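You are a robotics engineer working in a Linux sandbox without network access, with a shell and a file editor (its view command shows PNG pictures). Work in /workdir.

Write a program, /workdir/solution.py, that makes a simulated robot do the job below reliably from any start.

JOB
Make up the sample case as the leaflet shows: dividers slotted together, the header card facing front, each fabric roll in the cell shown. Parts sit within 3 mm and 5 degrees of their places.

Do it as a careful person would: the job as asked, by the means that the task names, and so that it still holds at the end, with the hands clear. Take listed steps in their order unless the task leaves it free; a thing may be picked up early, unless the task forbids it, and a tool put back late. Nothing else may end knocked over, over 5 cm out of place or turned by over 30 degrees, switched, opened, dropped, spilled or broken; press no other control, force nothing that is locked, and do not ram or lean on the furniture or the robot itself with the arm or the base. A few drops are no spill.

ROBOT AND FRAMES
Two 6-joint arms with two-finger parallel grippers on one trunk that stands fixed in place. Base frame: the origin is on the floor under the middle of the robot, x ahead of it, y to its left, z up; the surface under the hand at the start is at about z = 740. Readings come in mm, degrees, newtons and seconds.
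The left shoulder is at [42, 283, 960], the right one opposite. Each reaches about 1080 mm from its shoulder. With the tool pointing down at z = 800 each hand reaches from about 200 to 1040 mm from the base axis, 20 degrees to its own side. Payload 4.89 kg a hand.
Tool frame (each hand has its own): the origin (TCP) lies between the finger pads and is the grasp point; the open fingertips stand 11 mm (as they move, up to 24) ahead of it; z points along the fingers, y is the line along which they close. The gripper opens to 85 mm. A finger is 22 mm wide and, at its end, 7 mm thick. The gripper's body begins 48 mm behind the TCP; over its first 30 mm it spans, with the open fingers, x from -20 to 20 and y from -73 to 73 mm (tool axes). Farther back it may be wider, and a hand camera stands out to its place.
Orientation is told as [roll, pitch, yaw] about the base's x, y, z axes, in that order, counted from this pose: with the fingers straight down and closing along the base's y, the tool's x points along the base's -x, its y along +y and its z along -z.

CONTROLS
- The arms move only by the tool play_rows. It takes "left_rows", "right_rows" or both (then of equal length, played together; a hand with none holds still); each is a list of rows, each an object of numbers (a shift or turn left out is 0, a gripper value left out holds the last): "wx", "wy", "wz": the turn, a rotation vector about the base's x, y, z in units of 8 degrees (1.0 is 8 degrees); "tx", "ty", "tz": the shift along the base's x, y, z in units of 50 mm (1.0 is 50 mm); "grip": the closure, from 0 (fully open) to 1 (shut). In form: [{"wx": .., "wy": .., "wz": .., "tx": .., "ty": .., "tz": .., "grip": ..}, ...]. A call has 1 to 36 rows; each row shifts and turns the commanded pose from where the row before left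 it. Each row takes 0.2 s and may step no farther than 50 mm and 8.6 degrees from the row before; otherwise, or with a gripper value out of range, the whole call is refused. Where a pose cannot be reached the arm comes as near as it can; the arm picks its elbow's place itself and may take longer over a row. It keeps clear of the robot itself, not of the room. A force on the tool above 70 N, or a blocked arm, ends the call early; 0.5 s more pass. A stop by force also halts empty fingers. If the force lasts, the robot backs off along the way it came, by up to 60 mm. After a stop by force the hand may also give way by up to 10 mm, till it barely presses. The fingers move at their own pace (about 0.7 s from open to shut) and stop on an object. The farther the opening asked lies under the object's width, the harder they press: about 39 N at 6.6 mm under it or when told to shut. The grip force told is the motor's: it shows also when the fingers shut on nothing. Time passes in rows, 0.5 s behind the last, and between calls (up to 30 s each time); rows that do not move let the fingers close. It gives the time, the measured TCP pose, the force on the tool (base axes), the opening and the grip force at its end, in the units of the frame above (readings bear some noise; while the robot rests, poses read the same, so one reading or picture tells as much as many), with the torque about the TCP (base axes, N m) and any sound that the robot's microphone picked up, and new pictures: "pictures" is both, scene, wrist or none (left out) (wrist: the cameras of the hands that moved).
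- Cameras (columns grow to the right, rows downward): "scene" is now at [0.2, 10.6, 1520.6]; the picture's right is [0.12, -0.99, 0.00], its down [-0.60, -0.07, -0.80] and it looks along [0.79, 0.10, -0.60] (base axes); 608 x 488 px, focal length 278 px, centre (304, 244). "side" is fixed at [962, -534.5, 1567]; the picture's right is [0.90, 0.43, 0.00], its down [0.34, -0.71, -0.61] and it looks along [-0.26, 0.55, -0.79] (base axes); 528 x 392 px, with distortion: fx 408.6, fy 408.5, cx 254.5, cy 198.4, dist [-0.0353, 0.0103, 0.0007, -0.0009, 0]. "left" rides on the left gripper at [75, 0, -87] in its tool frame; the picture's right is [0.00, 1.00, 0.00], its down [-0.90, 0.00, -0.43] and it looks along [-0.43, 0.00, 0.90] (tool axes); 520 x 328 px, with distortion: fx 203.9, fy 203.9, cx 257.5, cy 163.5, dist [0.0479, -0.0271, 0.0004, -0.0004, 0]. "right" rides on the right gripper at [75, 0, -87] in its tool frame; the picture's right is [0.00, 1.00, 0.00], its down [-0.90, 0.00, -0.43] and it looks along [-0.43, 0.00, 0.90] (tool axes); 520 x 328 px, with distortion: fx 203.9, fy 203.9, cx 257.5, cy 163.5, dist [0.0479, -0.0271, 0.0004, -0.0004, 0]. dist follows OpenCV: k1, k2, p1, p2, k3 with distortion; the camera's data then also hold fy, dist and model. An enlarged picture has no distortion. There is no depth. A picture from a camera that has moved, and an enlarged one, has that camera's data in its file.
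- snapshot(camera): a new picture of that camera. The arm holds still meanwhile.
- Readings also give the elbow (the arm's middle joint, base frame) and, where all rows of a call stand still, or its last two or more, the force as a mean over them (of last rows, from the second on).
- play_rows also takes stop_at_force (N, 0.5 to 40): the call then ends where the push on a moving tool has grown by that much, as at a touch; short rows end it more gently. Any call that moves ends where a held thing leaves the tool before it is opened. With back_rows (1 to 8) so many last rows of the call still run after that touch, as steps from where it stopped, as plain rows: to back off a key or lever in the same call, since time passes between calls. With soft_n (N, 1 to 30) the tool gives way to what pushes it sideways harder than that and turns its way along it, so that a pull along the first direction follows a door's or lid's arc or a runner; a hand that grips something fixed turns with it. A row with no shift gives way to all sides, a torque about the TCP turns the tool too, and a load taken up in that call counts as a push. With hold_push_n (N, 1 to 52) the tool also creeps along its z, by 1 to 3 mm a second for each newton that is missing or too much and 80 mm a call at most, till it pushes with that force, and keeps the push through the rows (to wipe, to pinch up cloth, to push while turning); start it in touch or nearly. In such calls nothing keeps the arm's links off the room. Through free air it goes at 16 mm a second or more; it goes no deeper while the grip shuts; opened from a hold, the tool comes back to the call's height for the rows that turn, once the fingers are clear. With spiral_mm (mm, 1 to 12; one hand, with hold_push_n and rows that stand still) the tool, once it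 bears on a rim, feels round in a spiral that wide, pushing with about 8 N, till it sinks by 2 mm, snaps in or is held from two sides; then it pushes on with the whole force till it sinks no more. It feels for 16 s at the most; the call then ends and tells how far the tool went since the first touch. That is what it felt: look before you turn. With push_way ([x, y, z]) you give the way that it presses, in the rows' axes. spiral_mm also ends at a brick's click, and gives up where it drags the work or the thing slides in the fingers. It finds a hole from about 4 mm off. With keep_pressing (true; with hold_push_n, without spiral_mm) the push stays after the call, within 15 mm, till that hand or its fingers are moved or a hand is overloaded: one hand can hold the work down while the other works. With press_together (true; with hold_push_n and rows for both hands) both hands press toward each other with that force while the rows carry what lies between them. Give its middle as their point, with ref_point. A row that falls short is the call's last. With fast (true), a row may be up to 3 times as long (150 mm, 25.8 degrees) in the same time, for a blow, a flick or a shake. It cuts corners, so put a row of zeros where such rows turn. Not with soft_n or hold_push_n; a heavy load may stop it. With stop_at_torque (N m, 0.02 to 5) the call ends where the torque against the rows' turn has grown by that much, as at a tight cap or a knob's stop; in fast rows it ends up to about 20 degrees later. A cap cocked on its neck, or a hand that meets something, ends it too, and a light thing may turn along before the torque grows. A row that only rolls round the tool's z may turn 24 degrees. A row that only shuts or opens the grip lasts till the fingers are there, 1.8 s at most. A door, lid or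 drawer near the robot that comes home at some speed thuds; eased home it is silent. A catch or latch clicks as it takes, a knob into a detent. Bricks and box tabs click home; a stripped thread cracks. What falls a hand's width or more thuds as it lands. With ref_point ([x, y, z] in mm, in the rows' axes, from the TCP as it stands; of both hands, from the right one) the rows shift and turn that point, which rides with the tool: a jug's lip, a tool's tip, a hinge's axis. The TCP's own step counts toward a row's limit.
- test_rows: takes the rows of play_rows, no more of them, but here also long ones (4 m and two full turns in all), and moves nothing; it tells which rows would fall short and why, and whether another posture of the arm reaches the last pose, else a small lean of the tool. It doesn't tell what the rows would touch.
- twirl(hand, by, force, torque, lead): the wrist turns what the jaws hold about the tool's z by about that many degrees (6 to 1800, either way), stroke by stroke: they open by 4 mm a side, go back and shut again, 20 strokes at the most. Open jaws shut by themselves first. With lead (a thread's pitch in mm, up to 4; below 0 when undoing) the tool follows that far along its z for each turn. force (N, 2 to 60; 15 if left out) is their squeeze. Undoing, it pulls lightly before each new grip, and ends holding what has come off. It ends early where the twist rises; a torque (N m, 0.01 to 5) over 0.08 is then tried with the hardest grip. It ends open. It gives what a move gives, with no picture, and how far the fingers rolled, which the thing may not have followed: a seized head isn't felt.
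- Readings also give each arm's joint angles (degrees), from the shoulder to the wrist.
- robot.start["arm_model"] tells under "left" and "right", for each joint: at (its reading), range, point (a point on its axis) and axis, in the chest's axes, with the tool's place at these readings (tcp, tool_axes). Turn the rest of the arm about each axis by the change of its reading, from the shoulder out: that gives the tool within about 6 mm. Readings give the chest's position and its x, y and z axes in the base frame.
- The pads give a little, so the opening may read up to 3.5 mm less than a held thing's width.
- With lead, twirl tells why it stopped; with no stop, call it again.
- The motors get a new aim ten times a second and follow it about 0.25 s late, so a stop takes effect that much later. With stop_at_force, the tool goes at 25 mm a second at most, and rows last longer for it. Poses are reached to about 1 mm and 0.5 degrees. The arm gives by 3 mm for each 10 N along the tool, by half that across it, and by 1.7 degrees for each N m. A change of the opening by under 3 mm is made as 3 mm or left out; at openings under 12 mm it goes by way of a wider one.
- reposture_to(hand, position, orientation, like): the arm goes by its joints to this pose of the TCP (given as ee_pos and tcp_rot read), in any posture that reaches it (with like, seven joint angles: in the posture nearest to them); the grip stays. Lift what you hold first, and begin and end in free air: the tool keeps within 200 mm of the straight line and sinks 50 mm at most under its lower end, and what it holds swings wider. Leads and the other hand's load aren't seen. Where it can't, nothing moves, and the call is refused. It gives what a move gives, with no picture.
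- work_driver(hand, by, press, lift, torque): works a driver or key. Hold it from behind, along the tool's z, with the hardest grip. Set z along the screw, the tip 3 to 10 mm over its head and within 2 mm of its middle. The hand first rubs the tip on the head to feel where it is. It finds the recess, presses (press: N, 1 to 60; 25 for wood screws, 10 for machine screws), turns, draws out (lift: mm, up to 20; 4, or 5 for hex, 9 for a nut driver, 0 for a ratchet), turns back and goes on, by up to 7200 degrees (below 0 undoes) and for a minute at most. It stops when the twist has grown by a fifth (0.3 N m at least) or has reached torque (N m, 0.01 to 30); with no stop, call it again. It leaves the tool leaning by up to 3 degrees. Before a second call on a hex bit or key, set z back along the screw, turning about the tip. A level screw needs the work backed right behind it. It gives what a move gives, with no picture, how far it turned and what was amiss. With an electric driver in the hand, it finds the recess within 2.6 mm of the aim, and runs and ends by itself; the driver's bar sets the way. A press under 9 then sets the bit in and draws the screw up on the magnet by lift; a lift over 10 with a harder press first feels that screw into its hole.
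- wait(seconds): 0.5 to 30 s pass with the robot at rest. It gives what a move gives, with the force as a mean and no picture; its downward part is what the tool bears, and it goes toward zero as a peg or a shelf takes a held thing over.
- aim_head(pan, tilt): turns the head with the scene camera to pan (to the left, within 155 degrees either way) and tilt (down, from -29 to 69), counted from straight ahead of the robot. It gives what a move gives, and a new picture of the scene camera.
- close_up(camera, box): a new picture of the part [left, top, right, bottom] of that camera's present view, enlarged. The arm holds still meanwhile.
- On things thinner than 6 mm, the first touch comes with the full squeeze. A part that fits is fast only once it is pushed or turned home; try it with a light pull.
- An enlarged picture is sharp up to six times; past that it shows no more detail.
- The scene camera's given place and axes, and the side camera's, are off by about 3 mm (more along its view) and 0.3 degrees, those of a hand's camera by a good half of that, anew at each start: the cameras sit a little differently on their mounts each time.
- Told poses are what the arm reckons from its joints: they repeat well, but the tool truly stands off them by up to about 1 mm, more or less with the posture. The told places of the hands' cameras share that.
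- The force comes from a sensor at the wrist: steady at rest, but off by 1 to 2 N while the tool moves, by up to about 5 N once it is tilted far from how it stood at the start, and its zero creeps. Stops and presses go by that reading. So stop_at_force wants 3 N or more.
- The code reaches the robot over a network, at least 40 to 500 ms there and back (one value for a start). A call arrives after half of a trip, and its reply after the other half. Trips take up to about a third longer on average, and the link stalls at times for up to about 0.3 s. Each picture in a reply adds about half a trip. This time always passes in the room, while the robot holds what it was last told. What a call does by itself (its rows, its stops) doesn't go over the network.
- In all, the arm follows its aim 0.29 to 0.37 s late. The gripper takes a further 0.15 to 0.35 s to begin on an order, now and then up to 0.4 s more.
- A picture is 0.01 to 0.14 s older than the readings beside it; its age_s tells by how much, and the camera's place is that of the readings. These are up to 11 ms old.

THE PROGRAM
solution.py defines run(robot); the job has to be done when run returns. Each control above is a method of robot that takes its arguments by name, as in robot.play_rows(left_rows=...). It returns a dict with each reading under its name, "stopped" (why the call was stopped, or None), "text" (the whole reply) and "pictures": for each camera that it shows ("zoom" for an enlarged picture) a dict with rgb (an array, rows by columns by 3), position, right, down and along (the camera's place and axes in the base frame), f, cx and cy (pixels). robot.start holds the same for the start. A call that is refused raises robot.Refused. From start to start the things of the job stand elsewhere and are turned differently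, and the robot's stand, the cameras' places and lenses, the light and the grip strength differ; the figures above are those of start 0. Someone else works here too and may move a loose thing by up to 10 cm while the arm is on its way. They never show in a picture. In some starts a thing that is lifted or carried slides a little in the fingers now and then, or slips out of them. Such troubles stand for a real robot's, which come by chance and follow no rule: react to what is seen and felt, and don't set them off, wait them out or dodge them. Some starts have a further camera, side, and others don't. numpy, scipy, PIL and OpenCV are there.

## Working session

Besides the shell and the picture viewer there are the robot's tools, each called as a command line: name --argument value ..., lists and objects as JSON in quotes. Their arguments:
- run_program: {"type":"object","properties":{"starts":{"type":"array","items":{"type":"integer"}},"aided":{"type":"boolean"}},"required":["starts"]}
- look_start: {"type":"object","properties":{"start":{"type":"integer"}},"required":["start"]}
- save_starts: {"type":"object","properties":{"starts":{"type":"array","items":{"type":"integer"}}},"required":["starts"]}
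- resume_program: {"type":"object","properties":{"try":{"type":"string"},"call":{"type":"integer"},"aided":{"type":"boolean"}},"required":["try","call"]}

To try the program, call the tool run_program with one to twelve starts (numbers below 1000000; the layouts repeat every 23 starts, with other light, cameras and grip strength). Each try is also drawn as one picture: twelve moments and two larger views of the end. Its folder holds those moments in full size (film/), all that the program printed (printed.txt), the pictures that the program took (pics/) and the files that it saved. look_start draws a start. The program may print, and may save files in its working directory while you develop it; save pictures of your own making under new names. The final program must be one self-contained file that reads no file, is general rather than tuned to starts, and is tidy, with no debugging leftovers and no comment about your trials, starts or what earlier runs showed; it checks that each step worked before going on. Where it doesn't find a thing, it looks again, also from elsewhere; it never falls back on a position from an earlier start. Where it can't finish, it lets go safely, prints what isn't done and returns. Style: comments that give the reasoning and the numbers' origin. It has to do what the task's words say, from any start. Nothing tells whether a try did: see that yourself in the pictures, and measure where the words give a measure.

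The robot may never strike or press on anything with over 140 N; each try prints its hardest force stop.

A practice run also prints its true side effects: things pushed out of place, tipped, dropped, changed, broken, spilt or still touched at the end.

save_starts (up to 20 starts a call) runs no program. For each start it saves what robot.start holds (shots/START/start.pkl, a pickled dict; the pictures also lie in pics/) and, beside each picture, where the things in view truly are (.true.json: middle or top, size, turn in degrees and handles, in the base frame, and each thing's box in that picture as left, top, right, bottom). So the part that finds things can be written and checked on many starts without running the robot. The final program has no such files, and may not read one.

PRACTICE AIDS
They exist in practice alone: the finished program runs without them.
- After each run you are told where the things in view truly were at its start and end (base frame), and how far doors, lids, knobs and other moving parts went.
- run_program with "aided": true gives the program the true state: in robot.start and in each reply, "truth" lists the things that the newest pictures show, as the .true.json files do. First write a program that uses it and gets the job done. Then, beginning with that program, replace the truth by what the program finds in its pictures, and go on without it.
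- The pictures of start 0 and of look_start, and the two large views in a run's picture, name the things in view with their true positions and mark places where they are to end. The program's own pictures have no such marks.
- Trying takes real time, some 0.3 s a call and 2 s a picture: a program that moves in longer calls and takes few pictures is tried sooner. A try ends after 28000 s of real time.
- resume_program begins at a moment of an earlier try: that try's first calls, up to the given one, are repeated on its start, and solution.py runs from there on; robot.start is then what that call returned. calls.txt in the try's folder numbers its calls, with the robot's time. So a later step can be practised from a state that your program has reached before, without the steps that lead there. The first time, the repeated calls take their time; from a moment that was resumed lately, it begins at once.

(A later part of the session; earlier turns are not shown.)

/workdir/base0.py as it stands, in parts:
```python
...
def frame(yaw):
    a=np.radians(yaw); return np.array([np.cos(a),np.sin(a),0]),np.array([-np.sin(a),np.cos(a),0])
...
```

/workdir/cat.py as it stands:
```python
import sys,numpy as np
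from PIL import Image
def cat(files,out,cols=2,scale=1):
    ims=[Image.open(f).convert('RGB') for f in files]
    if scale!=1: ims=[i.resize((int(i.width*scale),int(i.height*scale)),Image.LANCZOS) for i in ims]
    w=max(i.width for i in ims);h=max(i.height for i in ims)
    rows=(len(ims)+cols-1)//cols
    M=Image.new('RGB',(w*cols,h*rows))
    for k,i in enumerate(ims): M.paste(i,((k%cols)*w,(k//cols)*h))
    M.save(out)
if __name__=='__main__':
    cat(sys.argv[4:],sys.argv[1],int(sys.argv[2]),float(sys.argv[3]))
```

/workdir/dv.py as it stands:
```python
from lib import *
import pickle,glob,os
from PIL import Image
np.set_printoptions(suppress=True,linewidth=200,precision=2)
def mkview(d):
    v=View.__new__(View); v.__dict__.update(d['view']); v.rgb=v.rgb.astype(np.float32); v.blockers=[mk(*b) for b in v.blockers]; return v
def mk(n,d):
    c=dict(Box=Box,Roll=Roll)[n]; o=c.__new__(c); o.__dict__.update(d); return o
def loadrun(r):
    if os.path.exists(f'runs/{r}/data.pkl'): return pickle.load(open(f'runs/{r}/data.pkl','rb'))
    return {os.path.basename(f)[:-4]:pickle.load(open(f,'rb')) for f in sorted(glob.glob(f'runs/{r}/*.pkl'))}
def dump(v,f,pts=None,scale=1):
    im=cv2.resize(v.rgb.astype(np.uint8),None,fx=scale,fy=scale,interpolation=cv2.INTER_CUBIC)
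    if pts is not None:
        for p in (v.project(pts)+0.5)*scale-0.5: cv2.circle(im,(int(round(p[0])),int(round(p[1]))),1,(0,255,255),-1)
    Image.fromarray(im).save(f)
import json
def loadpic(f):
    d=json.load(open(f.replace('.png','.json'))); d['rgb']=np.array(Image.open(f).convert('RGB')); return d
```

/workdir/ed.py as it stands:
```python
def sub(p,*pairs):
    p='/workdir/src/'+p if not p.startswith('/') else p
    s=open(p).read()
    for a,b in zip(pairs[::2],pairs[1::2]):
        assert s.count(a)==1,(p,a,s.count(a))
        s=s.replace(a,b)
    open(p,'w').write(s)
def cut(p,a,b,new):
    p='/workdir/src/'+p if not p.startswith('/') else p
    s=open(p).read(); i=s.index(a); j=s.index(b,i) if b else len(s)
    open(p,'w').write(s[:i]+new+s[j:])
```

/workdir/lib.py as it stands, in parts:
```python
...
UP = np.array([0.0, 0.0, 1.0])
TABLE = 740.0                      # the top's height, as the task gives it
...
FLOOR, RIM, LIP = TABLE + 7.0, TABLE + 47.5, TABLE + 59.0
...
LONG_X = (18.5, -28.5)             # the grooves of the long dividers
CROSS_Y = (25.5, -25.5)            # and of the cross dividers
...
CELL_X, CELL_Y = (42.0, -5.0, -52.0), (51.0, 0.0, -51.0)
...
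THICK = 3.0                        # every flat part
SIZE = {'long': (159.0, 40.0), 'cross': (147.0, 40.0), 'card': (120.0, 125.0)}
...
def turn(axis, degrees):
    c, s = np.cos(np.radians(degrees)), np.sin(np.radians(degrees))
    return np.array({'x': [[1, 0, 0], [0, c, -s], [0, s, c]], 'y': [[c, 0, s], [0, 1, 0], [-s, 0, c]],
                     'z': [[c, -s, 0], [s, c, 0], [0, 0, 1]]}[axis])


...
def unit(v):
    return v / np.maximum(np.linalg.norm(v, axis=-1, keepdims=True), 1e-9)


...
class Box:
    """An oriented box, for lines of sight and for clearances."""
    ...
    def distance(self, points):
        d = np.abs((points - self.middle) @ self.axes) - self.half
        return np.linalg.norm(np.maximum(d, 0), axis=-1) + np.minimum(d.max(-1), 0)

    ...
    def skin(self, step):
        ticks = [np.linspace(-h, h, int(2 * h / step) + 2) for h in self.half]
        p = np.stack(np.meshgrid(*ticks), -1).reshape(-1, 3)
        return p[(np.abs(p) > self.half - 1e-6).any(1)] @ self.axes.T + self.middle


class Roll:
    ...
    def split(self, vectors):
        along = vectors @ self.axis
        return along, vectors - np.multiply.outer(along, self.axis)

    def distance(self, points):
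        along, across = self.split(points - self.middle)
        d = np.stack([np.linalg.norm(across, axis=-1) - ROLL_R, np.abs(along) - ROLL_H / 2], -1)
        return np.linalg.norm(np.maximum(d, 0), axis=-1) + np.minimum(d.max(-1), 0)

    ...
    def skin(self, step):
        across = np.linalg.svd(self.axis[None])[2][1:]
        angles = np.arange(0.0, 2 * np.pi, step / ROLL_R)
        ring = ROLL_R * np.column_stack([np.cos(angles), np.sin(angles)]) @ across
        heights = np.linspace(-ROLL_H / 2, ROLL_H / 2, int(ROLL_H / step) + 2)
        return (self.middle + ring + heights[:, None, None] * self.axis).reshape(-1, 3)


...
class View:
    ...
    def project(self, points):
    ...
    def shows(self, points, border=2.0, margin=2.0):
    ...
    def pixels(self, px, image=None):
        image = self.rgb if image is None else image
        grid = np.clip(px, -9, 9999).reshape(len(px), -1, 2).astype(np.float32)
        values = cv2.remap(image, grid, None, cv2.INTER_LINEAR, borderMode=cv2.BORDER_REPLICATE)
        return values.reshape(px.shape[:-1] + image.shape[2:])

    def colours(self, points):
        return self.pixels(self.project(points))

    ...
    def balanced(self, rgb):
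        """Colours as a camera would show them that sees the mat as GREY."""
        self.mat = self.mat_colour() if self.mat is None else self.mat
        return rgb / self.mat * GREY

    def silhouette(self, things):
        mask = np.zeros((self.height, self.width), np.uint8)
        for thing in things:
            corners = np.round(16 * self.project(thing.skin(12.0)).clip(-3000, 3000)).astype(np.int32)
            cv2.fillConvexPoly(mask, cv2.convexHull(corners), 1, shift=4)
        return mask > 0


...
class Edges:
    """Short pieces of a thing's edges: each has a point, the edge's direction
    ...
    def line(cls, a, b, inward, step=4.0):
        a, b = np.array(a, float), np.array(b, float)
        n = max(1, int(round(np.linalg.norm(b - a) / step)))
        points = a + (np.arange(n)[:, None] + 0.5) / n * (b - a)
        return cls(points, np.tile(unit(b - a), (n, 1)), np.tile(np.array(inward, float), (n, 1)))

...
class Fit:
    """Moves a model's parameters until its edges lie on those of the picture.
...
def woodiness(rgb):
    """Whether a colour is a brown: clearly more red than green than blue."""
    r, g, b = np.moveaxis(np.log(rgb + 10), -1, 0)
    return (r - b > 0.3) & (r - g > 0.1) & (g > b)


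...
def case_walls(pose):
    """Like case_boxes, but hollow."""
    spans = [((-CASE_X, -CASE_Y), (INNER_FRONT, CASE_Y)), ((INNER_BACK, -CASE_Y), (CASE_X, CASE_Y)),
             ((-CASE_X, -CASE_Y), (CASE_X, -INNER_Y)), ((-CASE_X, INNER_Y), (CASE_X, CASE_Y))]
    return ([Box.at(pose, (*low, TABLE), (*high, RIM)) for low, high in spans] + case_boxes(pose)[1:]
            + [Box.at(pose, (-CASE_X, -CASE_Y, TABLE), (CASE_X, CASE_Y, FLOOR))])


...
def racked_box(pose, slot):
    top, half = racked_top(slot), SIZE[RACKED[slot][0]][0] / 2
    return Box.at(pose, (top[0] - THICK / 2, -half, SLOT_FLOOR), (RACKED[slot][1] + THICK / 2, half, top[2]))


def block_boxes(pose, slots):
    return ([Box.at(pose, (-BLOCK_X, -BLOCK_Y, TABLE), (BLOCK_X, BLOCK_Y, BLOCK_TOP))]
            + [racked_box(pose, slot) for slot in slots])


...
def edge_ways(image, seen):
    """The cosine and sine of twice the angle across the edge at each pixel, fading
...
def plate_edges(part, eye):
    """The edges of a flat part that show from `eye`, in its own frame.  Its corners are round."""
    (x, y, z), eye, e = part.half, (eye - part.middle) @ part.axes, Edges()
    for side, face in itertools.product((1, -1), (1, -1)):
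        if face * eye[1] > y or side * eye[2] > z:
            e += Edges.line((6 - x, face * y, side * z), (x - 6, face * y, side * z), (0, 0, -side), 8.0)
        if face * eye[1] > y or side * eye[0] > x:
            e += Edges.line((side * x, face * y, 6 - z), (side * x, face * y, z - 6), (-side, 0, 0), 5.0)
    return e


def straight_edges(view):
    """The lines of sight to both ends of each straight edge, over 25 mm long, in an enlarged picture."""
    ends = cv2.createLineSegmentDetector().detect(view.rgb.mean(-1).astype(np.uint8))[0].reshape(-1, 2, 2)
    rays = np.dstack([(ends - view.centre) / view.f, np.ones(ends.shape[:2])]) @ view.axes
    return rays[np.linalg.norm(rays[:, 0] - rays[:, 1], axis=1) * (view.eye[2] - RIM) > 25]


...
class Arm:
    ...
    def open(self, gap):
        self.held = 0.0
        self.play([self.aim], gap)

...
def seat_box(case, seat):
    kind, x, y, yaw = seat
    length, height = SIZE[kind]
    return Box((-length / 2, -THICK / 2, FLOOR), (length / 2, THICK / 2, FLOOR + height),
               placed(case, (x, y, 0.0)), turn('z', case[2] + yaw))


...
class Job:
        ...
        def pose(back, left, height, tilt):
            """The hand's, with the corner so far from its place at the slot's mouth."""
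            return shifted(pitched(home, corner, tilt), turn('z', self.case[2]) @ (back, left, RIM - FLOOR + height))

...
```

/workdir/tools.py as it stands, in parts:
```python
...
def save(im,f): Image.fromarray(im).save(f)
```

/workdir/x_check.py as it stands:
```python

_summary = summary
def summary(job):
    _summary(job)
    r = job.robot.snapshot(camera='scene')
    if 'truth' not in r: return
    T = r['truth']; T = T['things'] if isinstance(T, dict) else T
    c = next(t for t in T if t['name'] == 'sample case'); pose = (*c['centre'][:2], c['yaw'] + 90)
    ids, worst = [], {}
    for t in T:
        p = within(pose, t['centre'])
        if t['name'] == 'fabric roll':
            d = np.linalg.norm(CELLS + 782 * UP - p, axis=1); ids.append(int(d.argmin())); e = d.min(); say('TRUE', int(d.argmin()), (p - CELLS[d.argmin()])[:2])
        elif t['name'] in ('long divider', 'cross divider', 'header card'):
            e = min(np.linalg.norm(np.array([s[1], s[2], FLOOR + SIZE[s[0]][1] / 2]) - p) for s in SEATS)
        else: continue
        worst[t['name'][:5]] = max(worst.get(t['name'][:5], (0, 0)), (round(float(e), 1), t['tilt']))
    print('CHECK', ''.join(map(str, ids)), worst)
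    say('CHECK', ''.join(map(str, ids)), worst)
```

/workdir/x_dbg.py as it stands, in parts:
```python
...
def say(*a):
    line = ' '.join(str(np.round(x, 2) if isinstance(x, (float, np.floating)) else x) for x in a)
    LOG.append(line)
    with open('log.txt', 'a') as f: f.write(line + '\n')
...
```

View /workdir/v/a.png

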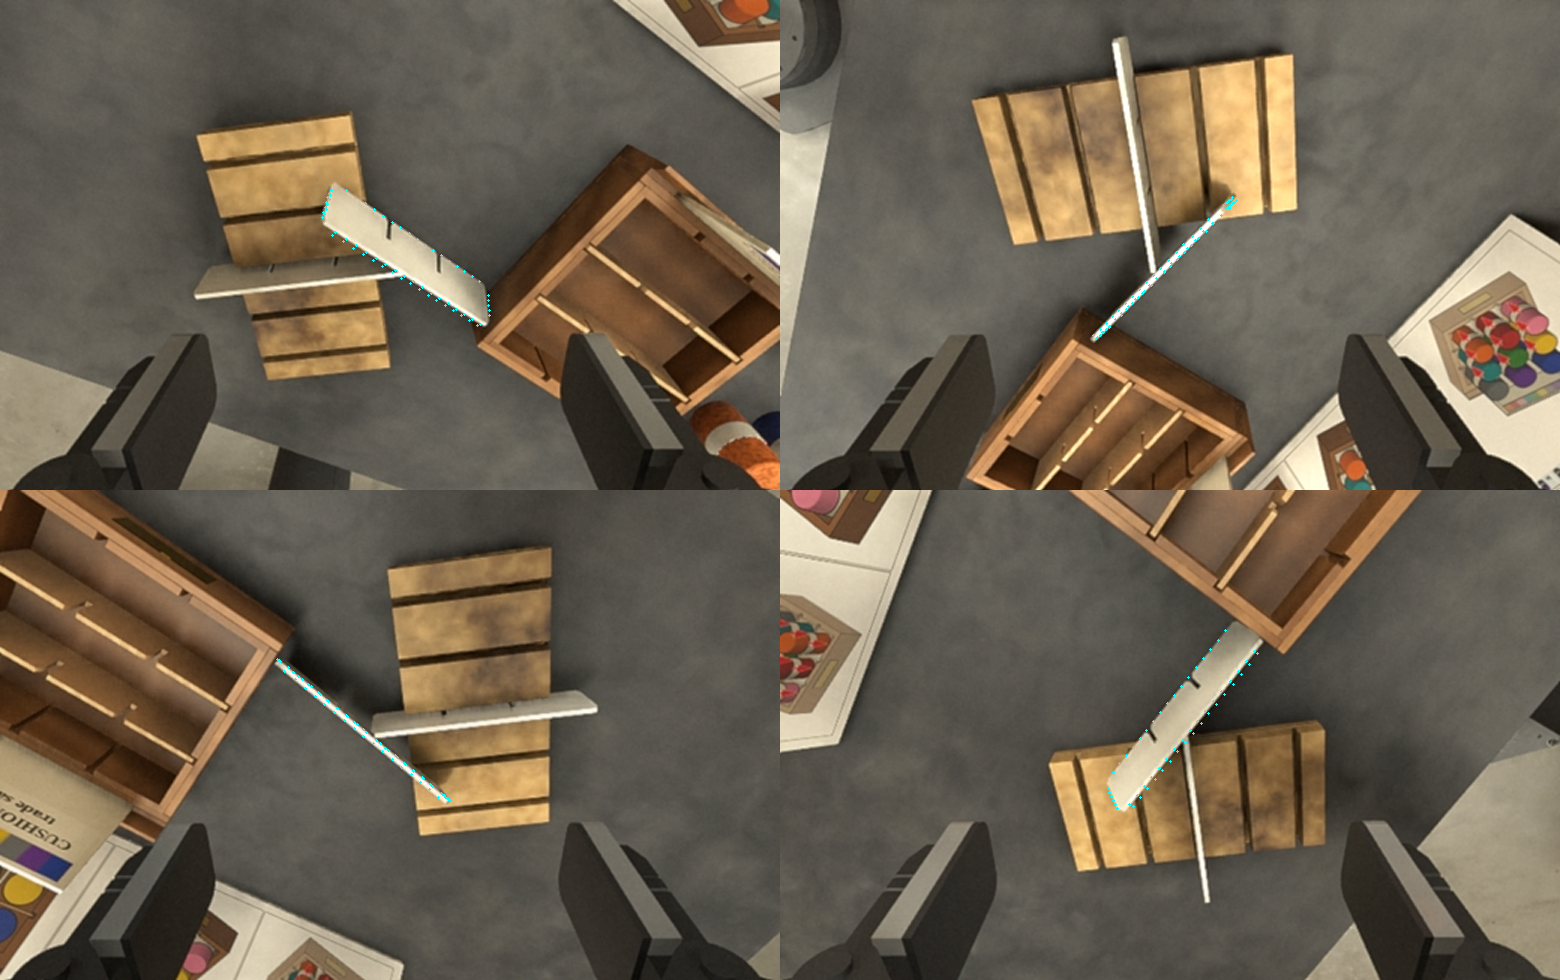

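```bash
cd /workdir; cat > src/47_plates.py <<'E'


# ---------------------------------------------------------------- a flat part that has fallen

def plate(kind, middle, axes):
    """A flat part anywhere.  Its own x runs along it, z to its top, and y through
    it, to the printed side of the card."""
    half = np.array([SIZE[kind][0], THICK, SIZE[kind][1]]) / 2
    return Box(-half, half, middle, axes)


def plate_edges(part, eye):
    """The edges of a flat part that show from `eye`, in its own frame.  Its corners are round."""
    (x, y, z), eye, e = part.half, (eye - part.middle) @ part.axes, Edges()
    for side, face in itertools.product((1, -1), (1, -1)):
        if face * eye[1] > y or side * eye[2] > z:
            e += Edges.line((6 - x, face * y, side * z), (x - 6, face * y, side * z), (0, 0, -side), 8.0)
        if face * eye[1] > y or side * eye[0] > x:
            e += Edges.line((side * x, face * y, 6 - z), (side * x, face * y, z - 6), (-side, 0, 0), 5.0)
    return e


def straight_edges(view):
    """The lines of sight to both ends of each straight edge, over 25 mm long, in an enlarged picture."""
    ends = cv2.createLineSegmentDetector().detect(view.rgb.mean(-1).astype(np.uint8))[0].reshape(-1, 2, 2)
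    rays = np.dstack([(ends - view.centre) / view.f, np.ones(ends.shape[:2])]) @ view.axes
    return rays[np.linalg.norm(rays[:, 0] - rays[:, 1], axis=1) * (view.eye[2] - RIM) > 25]


def lines_in_space(views):
    """The middles and directions of the edges near the table that show in two views:
    there the planes of sight through both pictures of the edge meet."""
    lines = []
    for (a, edges_a), (b, rays_b) in itertools.combinations([(view, straight_edges(view)) for view in views], 2):
        normals = unit(np.cross(rays_b[:, 0], rays_b[:, 1]))
        for rays in edges_a:
            normal = unit(np.cross(*rays))
            along = np.cross(normal, normals)
            ends = np.hstack([a.eye + ((normals @ (b.eye - a.eye))[:, None] / (normals @ rays.T))[..., None] * rays,
                              b.eye + (normal @ (a.eye - b.eye) / (rays_b @ normal))[..., None] * rays_b])
            s = (ends * unit(along)[:, None]).sum(-1)
            whole = np.ptp(s, axis=1)
            shared = np.abs(s[:, 1] - s[:, 0]) + np.abs(s[:, 3] - s[:, 2]) - whole
            good = ((np.linalg.norm(along, axis=1) > 0.15) & (shared > 0.4 * whole) & (whole < 170)
                    & (np.abs(ends[..., 2] - TABLE - 72).max(1) < 76))
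            lines += zip(ends[good].mean(1), unit(along[good]))
    return lines


def plate_guesses(views, kind):
    """Poses of a flat part, the likeliest first: each straight edge is tried as one
    of its long ones, slid along and turned round it."""
    x, z = np.array(SIZE[kind]) / 2
    corners = [(-x, 0, -z), (x, 0, -z), (x, 0, z), (-x, 0, z)]
    outline = sum((Edges.line(corners[k - 1], corners[k], UP, (x + z) / 9) for k in range(4)), Edges())
    maps = [cv2.GaussianBlur(np.dstack(edge_ways(view.rgb, ~view.silhouette(view.blockers))), (0, 0), 1.0)
            for view in views]
    rolls, slides, guesses = np.arange(0.0, 2 * np.pi, 3.5 / z), np.arange(-48.0, 49.0, 4.0), []
    for middle, along in lines_in_space(views):
        level = unit(np.cross(UP, along))
        ups = np.outer(np.cos(rolls), level) + np.outer(np.sin(rolls), np.cross(along, level))
        ups = ups[middle[2] + 2 * z * ups[:, 2] > TABLE - 4]
        axes = np.stack([0 * ups + along, np.cross(ups, along), ups], 1)
        middles = middle + z * ups[:, None] + slides[:, None] * along
        points, score = middles[:, :, None] + (outline.points @ axes)[:, None], 0.0
        for view, ways in zip(views, maps):
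            px = view.project(points)
            step = view.project(points[:, :1] + (outline.along @ axes)[:, None]) - px[:, :1]
            angle = 2 * np.arctan2(step[..., 1], step[..., 0])
            score = score - (view.pixels(px, ways) * np.stack([np.cos(angle), np.sin(angle)], -1)).sum((-1, -2))
        i, j = np.unravel_index(score.argmax(), score.shape)
        guesses.append((score.max(), plate(kind, middles[i, j], axes[i].T)))
    return [guess for _, guess in sorted(guesses, key=lambda guess: -guess[0])]


def fit_plate(views, kind, guess):
    """The flat part as the views show it, and the support for that.  What is hidden
    of it, or has the wrong colour, counts against it."""
    edges = [plate_edges(guess, view.eye) for view in views]

    def part(value):
        spin = Rotation.from_rotvec(value[3:], degrees=True).as_matrix()
        return plate(kind, guess.middle + value[:3], spin @ guess.axes)

    def model(value):
        moved = part(value)
        return [e.moved(moved.middle, moved.axes) for e in edges]

    fit = Fit(views, model, np.zeros(6), np.full(6, 8.0), (5.0, 3.0, 2.0, 1.5), colour_step)
    found = part(fit.value)
    face = found.middle + 0.8 * (found.skin(10.0) - found.middle)
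    rgb = np.vstack([view.balanced(view.colours(face)[view.shows(face)]) for view in views])
    wrong = (woodiness(rgb) != (kind == 'long')).sum() / (len(rgb) + 1)
    say('  plate', found.middle, fit.support, fit.seen.mean(), wrong)
    return found, fit.good.sum() / (fit.seen.sum() + 0.25 * (~fit.seen).sum()) - max(wrong - 0.5, 0)


def right_way_up(views, kind, part):
    """Of the poses that give a flat part this outline, the one in which its marks show
    best: the slots of a divider, or the coloured stripe along the top of the card."""
    if kind == 'card':
        marks, blank = [(x, 0, 52) for x in range(-48, 49, 12)], [(x, 0, 0) for x in range(-48, 49, 12)]
    else:
        x, z = (CROSS_Y[0], 1) if kind == 'long' else (LONG_X[0] - CELL_X[1], -1)
        marks, blank = ([(side * (x + past), 0, z * k) for side in (1, -1) for k in range(5, 16, 2)] for past in (0, 7))

    def contrast(axes):
        found = []
        for view in views:
            facing = unit(view.eye - part.middle) @ axes[:, 1]
            a, b = (part.middle + np.add(p, (0, np.sign(facing) * THICK / 2, 0)) @ axes.T for p in (marks, blank))
            if (facing if kind == 'card' else abs(facing)) > 0.15:
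                unlike = np.abs(np.log((view.colours(a) + 20) / (view.colours(b) + 20))).max(-1)
                found += list(unlike[view.shows(a) & view.shows(b)])
        # Marks that are hidden are likelier than marks that fail to show, and most falls leave the top up.
        return (sum(found) + 0.6) / (len(found) + 3) + 0.02 * axes[2, 2]

    spins = itertools.product((0, 180), (0, 90, 180, 270) if kind == 'card' else (0,))
    turned = [part.axes @ turn('x', over) @ turn('y', about) for over, about in spins]
    say('marks', [round(contrast(axes), 2) for axes in turned])
    return fit_plate(views, kind, plate(kind, part.middle, max(turned, key=contrast)))[0]


def find_plate(views, kind, others, under):
    """The flat part of this kind that is none of the `others`, and the support for it.
    `under` are the things that it may lie flat on."""
    guesses = []
    for guess in plate_guesses(views, kind):
        if len(guesses) < 12 and all(other.distance(guess.skin(20.0)).mean() > 3 for other in others + guesses):
            guesses.append(guess)
    for view in views:
        view.blockers = view.blockers + others + under
    part, support = max((fit_plate(views, kind, guess) for guess in guesses), key=lambda fit: fit[1], default=(None, 0.0))
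    if support < 0.5:
        return None, support
    # An edge is easily taken for its neighbour, one thickness away.
    shifts = THICK * np.array([(0, 0, 0), (0, 1, 0), (0, -1, 0), (0, 0, 1.5), (0, 0, -1.5)]) @ part.axes.T
    part, support = max((fit_plate(views, kind, plate(kind, part.middle + shift, part.axes)) for shift in shifts),
                        key=lambda fit: fit[1])
    return right_way_up(views, kind, part), support
E
./build.sh x_dbg.py x_check.py; cat build.sh
cat > t_plate.py <<'E'
from dv import *
import lib
import sys,time
def load(r):
    ds=[pickle.load(open(r+f'/side{k}.pkl','rb')) for k in range(4)]
    return ds[0],[mkview(d) for d in ds]
def overlay(views,f,name):
    for k,v in enumerate(views):
        e=plate_edges(f,v.eye).moved(f.middle,f.axes); dump(v,f'v/{name}{k}.png',np.vstack([e.points[v.shows(e.points)],f.middle+np.outer(np.arange(0,20),f.axes[:,2])]),1.5)
V='-v' in sys.argv
if V: sys.argv.remove('-v')
lib.say=lambda *a: print(*[np.round(x,2) if isinstance(x,float) else x for x in a]) if V or a[0]=='marks' else None
if __name__=='__main__':
  for r in sorted(glob.glob('runs/02[78]_*')):
    if len(sys.argv)>1 and r.split('start')[1] not in sys.argv[1:]: continue
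    d,views=load(r); kind=d['kind']
    things=[racked_box(d['block'],s) for s in d['racked'] if s!=d['slot']]+[seat_box(d['case'],s) for s in d['fitted']]+case_walls(d['case'])[:-1]
    t=time.time(); f,s=find_plate(views,kind,things,block_boxes(d['block'],[]))
    tr=min(d['truth'],key=lambda t:np.linalg.norm(f.middle-t['centre']))
    print(r,kind,round(time.time()-t,1),round(s,2),f.middle-tr['centre'],tr['tilt'],round(np.degrees(np.arccos(f.axes[2,2])),1),f.axes[:,2])
    overlay(views,f,'q')
    pickle.dump((f.middle,f.axes),open(r+'/found.pk','wb'))
E
python t_plate.py
```

```text
#!/bin/bash
cd /workdir; cat src/[0-9]*.py > lib.py; cp lib.py solution.py
for f in "$@"; do cat $f >> solution.py; done
python3 -c "import ast;ast.parse(open('solution.py').read())"
marks [np.float64(0.94), np.float64(0.02)]
runs/027_start112 cross 6.1 0.82 [-1.31 -0.3   1.77] 90 89.8 [ 0.02 -1.    0.  ]
marks [np.float64(1.07), np.float64(0.03)]
runs/027_start113 long 5.4 0.95 [-0.51  0.59  1.52] 90 89.4 [1.   0.07 0.01]
marks [np.float64(0.03), np.float64(0.39)]
runs/027_start114 cross 6.7 0.94 [0.29 0.16 0.8 ] 28 28.4 [0.34 0.33 0.88]
marks [np.float64(0.02), np.float64(0.66)]
runs/027_start115 cross 5.4 0.8 [-0.71 -1.69  5.1 ] 18 21.9 [-0.37 -0.06  0.93]
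marks [np.float64(0.03), np.float64(0.29)]
runs/027_start116 long 5.7 0.96 [ 0.04 -0.95  0.64] 11 11.2 [-0.01  0.19  0.98]
marks [np.float64(0.88), np.float64(0.03)]
runs/027_start117 long 5.3 0.91 [-1.63  0.89  2.04] 96 96.5 [-0.99  0.13 -0.11]
marks [np.float64(0.03), np.float64(0.53)]
runs/027_start118 cross 5.6 0.9 [-0.01  0.16  1.12] 0 0.2 [-0.  0.  1.]
marks [np.float64(1.04), np.float64(0.03)]
runs/027_start119 cross 4.9 0.92 [ 0.93 -0.37  1.62] 90 90.4 [-0.99 -0.12 -0.01]
marks [np.float64(0.2), np.float64(0.2), np.float64(0.2), np.float64(0.2), np.float64(0.77), np.float64(0.14), np.float64(0.08), np.float64(0.17)]
runs/027_start120 card 12.3 0.97 [0.34 0.11 2.36] 90 89.8 [ 1.   -0.06  0.  ]
marks [np.float64(0.02), np.float64(1.67)]
runs/027_start121 cross 5.4 0.9 [0.2  0.24 1.71] 90 88.6 [ 0.46 -0.89  0.02]
marks [np.float64(0.04), np.float64(1.16)]
runs/027_start122 cross 5.8 0.89 [ 1.13 -0.35  1.33] 105 103.9 [-0.7   0.68 -0.24]
marks [np.float64(0.03), np.float64(0.44)]
runs/027_start123 cross 5.3 0.9 [0.94 0.27 0.93] 0 0.2 [-0.  0.  1.]
```

```bash
cd /workdir; python - <<'E'
from ed import *
sub('47_plates.py','''        return [e.moved(moved.middle, moved.axes) for e in edges]

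    fit = Fit(views, model, np.zeros(6), np.full(6, 8.0), (5.0, 3.0, 2.0, 1.5), colour_step)
''','''        return [e.moved(moved.middle + shift @ view.axes[:2], moved.axes)
                for e, view, shift in zip(edges, views, value[6:].reshape(-1, 2))]

    # Each view may be a little off, as the tool stands off its told pose.
    spread = np.array([8.0] * 6 + [0.4] * 2 * len(views))
    fit = Fit(views, model, 0 * spread, spread, (5.0, 3.0, 2.0, 1.5), colour_step)
''','Rotation.from_rotvec(value[3:], degrees=True).as_matrix()\n        return plate','Rotation.from_rotvec(value[3:6], degrees=True).as_matrix()\n        return plate',
"say('  plate', found.middle, fit.support, fit.seen.mean(), wrong)","say('  plate', found.middle, fit.support, fit.seen.mean(), wrong, fit.value[6:])")
E
./build.sh x_dbg.py x_check.py; python t_plate.py | grep -v marks; python t_plate.py -v 115 114
```

```text
runs/027_start112 cross 8.2 0.9 [-1.37 -0.15  3.44] 90 90.3 [ 0.02 -1.   -0.  ]
runs/027_start113 long 8.0 0.95 [-0.49  0.6   1.64] 90 89.5 [1.   0.07 0.01]
runs/027_start114 cross 8.8 0.97 [0.42 0.29 1.44] 28 28.4 [0.34 0.33 0.88]
runs/027_start115 cross 6.9 0.83 [-0.63 -1.24  4.93] 18 22.0 [-0.37 -0.06  0.93]
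runs/027_start116 long 6.9 0.96 [ 0.   -0.96  0.67] 11 11.2 [-0.01  0.19  0.98]
runs/027_start117 long 6.9 0.92 [-1.65  0.73  2.43] 96 96.4 [-0.99  0.13 -0.11]
runs/027_start118 cross 7.9 0.89 [-0.08  0.11  1.4 ] 0 0.1 [-0.  0.  1.]
runs/027_start119 cross 6.7 0.91 [ 0.9  -0.41  1.98] 90 90.1 [-0.99 -0.12 -0.  ]
runs/027_start120 card 13.8 0.97 [ 0.32 -0.07  2.45] 90 89.9 [ 1.   -0.06  0.  ]
runs/027_start121 cross 6.9 0.93 [0.27 0.3  1.96] 90 89.0 [ 0.46 -0.89  0.02]
runs/027_start122 cross 7.8 0.9 [ 1.12 -0.34  1.6 ] 105 103.8 [-0.7   0.68 -0.24]
runs/027_start123 cross 7.3 0.9 [0.93 0.3  1.84] 0 0.1 [-0. -0.  1.]
  plate [784.42 147.29 793.44] 0.98 0.96 0.0 [ 0.03 -0.37 -0.28 -0.    0.31 -0.21 -0.14 -0.34]
  plate [815.99  54.03 750.86] 0.76 0.28 0.9 [ 0.    0.   -0.11  0.01 -0.01 -0.07 -0.18  0.01]
  plate [718.58   6.92 768.34] 0.63 0.43 0.33 [-0.   -0.08  0.02 -0.    0.    0.12  0.21  0.02]
  plate [796.83  43.18 789.3 ] 0.62 0.85 0.96 [-0.68  0.22  0.23 -0.23  0.19  0.13  0.26 -0.91]
  plate [796.88  43.31 789.55] 0.52 0.8 0.96 [-0.75  0.13  0.07 -0.18  0.17  0.06  0.13 -0.91]
  plate [749.26  22.76 783.32] 0.61 0.39 0.94 [ 0.21 -0.25 -0.18  0.02  0.23  0.21  0.24  0.  ]
  plate [771.56  33.32 754.47] 0.68 0.28 0.99 [ 0.01  0.18 -0.01  0.   -0.01 -0.17 -0.33  0.  ]
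  plate [835.83  62.62 789.24] 0.82 0.66 0.95 [ 0.16  0.    0.07 -0.53  0.24  0.14  0.2  -0.57]
  plate [795.45  44.41 786.49] 0.5 0.63 0.95 [ 0.29  0.84  1.28 -0.02 -0.02 -0.93 -0.3   0.22]
  plate [786.42 147.18 792.99] 0.63 0.97 0.0 [ 0.38  0.33  0.08 -0.24  0.7   0.31  0.05 -0.67]
  plate [871.87  92.87 803.07] 0.6 0.3 0.8 [-0.   -0.33 -0.03  0.16 -0.21  0.05  0.33  0.32]
  plate [787.77  41.39 769.71] 0.52 0.33 0.9 [ 0.13  0.52  0.65 -0.16 -0.05 -0.43 -0.2   0.05]
  plate [784.42 147.29 793.44] 0.98 0.96 0.0 [ 0.03 -0.37 -0.28 -0.    0.31 -0.22 -0.14 -0.34]
  plate [783.17 148.12 793.45] 0.64 0.96 0.0 [-0.08 -0.15 -0.59  0.21  0.2  -0.39 -0.78 -0.07]
  plate [786.14 146.52 795.1 ] 0.71 0.97 0.0 [-1.23 -0.07  0.6   0.46 -0.88  0.26  0.83  0.09]
  plate [784.42 147.29 793.43] 0.98 0.96 0.0 [ 0.03 -0.37 -0.28  0.    0.31 -0.21 -0.14 -0.33]
  plate [784.42 147.29 793.45] 0.98 0.96 0.0 [ 0.03 -0.37 -0.28 -0.    0.31 -0.22 -0.14 -0.34]
marks [np.float64(0.03), np.float64(0.37)]
  plate [784.42 147.29 793.44] 0.98 0.96 0.0 [ 0.03 -0.37 -0.28 -0.    0.31 -0.22 -0.14 -0.34]
runs/027_start114 cross 8.6 0.97 [0.42 0.29 1.44] 28 28.4 [0.34 0.33 0.88]
  plate [756.7  160.23 774.24] 0.77 0.97 0.0 [ 0.16 -0.16  0.92  0.86  1.02 -1.23  0.03 -0.05]
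  plate [757.42 159.79 775.86] 0.8 0.97 0.0 [-0.31 -0.27  0.09  0.02 -0.17  0.21  0.52 -0.15]
  plate [717.73 226.95 774.27] 0.4 0.71 0.56 [ 0.03  0.14  0.1   0.18  0.35 -0.   -0.08 -0.15]
  plate [709.99 220.18 757.63] 0.4 0.4 0.51 [ 0.16 -0.06  0.28  0.1   0.23 -0.22  0.09  0.05]
  plate [673.56 171.91 760.92] 0.45 0.47 0.44 [-0.14 -0.11 -0.02  0.06 -0.11  0.02  0.08 -0.02]
  plate [715.38 221.91 806.6 ] 0.58 0.86 0.35 [ 0.41  0.51  0.98 -0.55  0.01  0.03  0.62 -0.16]
  plate [706.18 236.21 811.4 ] 0.55 0.96 0.4 [-0.06 -0.53 -0.66  0.21  0.27  0.7   0.41 -0.17]
  plate [707.04  17.75 772.68] 0.63 0.49 0.94 [ 0.14  0.12  0.24 -0.14 -0.01 -0.05  0.08  0.07]
  plate [787.45  -2.23 794.48] 0.67 0.69 0.98 [ 0.12 -0.15  0.11  0.51  0.5  -0.06  0.27  0.01]
  plate [704.   204.91 774.  ] 0.56 0.5 0.74 [-0.22  0.5   0.14  0.21  0.03 -0.68 -0.96 -0.07]
  plate [709.76 195.85 761.51] 0.56 0.27 0.44 [-0.4  -0.12 -0.2   0.45  0.01  0.04 -0.07  0.06]
  plate [712.34 229.14 772.42] 0.79 0.61 0.0 [-0.04  0.04 -1.37 -0.23 -0.57 -0.13 -1.41  0.19]
  plate [757.42 159.79 775.85] 0.8 0.97 0.0 [-0.31 -0.27  0.09  0.02 -0.17  0.22  0.52 -0.14]
  plate [755.93 160.58 772.74] 0.66 0.97 0.03 [ 0.62 -0.16 -0.53 -0.62  0.2  -0.25 -0.48 -0.05]
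  plate [757.37 159.76 775.93] 0.83 0.97 0.0 [-0.31 -0.33  0.09  0.05 -0.09  0.1   0.5  -0.19]
  plate [757.42 159.8  775.84] 0.8 0.97 0.0 [-0.31 -0.26  0.09  0.02 -0.17  0.22  0.53 -0.14]
  plate [757.41 159.79 775.87] 0.8 0.97 0.0 [-0.31 -0.28  0.09  0.02 -0.17  0.21  0.52 -0.15]
marks [np.float64(0.02), np.float64(0.63)]
  plate [757.37 159.76 775.93] 0.83 0.97 0.0 [-0.31 -0.33  0.09  0.05 -0.09  0.1   0.5  -0.19]
runs/027_start115 cross 6.9 0.83 [-0.63 -1.24  4.93] 18 22.0 [-0.37 -0.06  0.93]
```

```bash
cd /workdir; cat > t_x.py <<'E'
from t_plate import *
d,views=load('runs/027_start115')
m,a=pickle.load(open('runs/027_start115/found.pk','rb'))
print(d['truth'],a)
for dz in (0,-2,-4,-6):
  for dp in (-4,0,4):
   for dr in (0,-5,5):
    f,s=fit_plate(views,'cross',plate('cross',m+dz*UP,a@turn('y',dp)@turn('x',dr))); print(dz,dp,dr,f.middle,round(s,2),f.axes[2])
f=plate('cross',m,a)
for k,v in enumerate(views):
    e=plate_edges(f,v.eye).moved(f.middle,f.axes); dump(v,f'v/q{k}.png',e.points,5)
    c=v.project(f.middle)*5; Image.open(f'v/q{k}.png').crop((c[0]-400,c[1]-400,c[0]+400,c[1]+400)).save(f'v/q{k}.png')
E
python t_x.py; python cat.py v/a.png 2 0.8 v/q?.png
```

```text
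[{'name': 'cross divider', 'centre': [713.0, 226.0, 768.0], 'size': [147.0, 3.0, 40.0], 'yaw': -57.0, 'tilt': 3, 'foot_top_z': [748.0, 788.0]}, {'name': 'cross divider', 'centre': [758.0, 161.0, 771.0], 'size': [147.0, 3.0, 40.0], 'yaw': -103.0, 'tilt': 18, 'foot_top_z': [740.0, 802.0]}] [[-0.23  0.9  -0.37]
 [-0.96 -0.27 -0.06]
 [-0.16  0.34  0.93]]
0 -4 0 [757.36 159.74 775.95] 0.83 [-0.16  0.34  0.93]
0 -4 -5 [757.2  159.83 775.77] 0.78 [-0.16  0.34  0.93]
0 -4 5 [757.48 159.76 775.78] 0.83 [-0.16  0.35  0.92]
0 0 0 [757.36 159.74 775.95] 0.83 [-0.16  0.34  0.93]
0 0 -5 [757.2  159.83 775.77] 0.78 [-0.16  0.34  0.93]
0 0 5 [757.48 159.76 775.77] 0.82 [-0.16  0.35  0.92]
0 4 0 [757.36 159.74 775.95] 0.83 [-0.16  0.34  0.93]
0 4 -5 [757.21 159.83 775.76] 0.78 [-0.16  0.34  0.93]
0 4 5 [757.48 159.76 775.78] 0.83 [-0.16  0.35  0.92]
-2 -4 0 [757.41 159.77 775.88] 0.81 [-0.15  0.34  0.93]
-2 -4 -5 [757.75 160.   772.42] 0.87 [-0.16  0.29  0.95]
-2 -4 5 [757.48 159.75 775.77] 0.83 [-0.16  0.35  0.92]
-2 0 0 [757.41 159.77 775.87] 0.81 [-0.15  0.34  0.93]
-2 0 -5 [757.2  159.83 775.77] 0.78 [-0.16  0.34  0.93]
-2 0 5 [757.48 159.75 775.78] 0.83 [-0.16  0.35  0.92]
-2 4 0 [757.41 159.77 775.87] 0.81 [-0.15  0.34  0.93]
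-2 4 -5 [757.2  159.83 775.76] 0.78 [-0.16  0.34  0.93]
-2 4 5 [757.48 159.76 775.77] 0.83 [-0.16  0.35  0.92]
-4 -4 0 [757.41 159.77 775.87] 0.81 [-0.15  0.34  0.93]
-4 -4 -5 [757.75 159.99 772.41] 0.87 [-0.16  0.29  0.95]
-4 -4 5 [757.48 159.76 775.77] 0.83 [-0.16  0.35  0.92]
-4 0 0 [757.41 159.77 775.87] 0.81 [-0.15  0.34  0.93]
-4 0 -5 [757.21 159.83 775.75] 0.78 [-0.16  0.34  0.93]
-4 0 5 [757.48 159.76 775.77] 0.83 [-0.16  0.35  0.92]
-4 4 0 [757.41 159.77 775.86] 0.81 [-0.15  0.34  0.93]
-4 4 -5 [757.21 159.83 775.76] 0.78 [-0.16  0.34  0.93]
-4 4 5 [757.48 159.76 775.77] 0.83 [-0.16  0.35  0.92]
-6 -4 0 [756.83 160.3  771.  ] 0.82 [-0.16  0.28  0.95]
-6 -4 -5 [757.75 160.   772.4 ] 0.87 [-0.16  0.29  0.95]
-6 -4 5 [757.48 159.76 775.76] 0.83 [-0.16  0.35  0.92]
-6 0 0 [757.61 159.98 772.46] 0.86 [-0.15  0.28  0.95]
-6 0 -5 [757.21 159.83 775.75] 0.78 [-0.16  0.34  0.93]
-6 0 5 [757.48 159.76 775.76] 0.83 [-0.16  0.35  0.92]
-6 4 0 [756.71 160.07 774.28] 0.7 [-0.16  0.35  0.92]
-6 4 -5 [757.21 159.83 775.73] 0.78 [-0.16  0.34  0.93]
-6 4 5 [757.38 159.76 772.19] 0.58 [-0.16  0.43  0.89]
```

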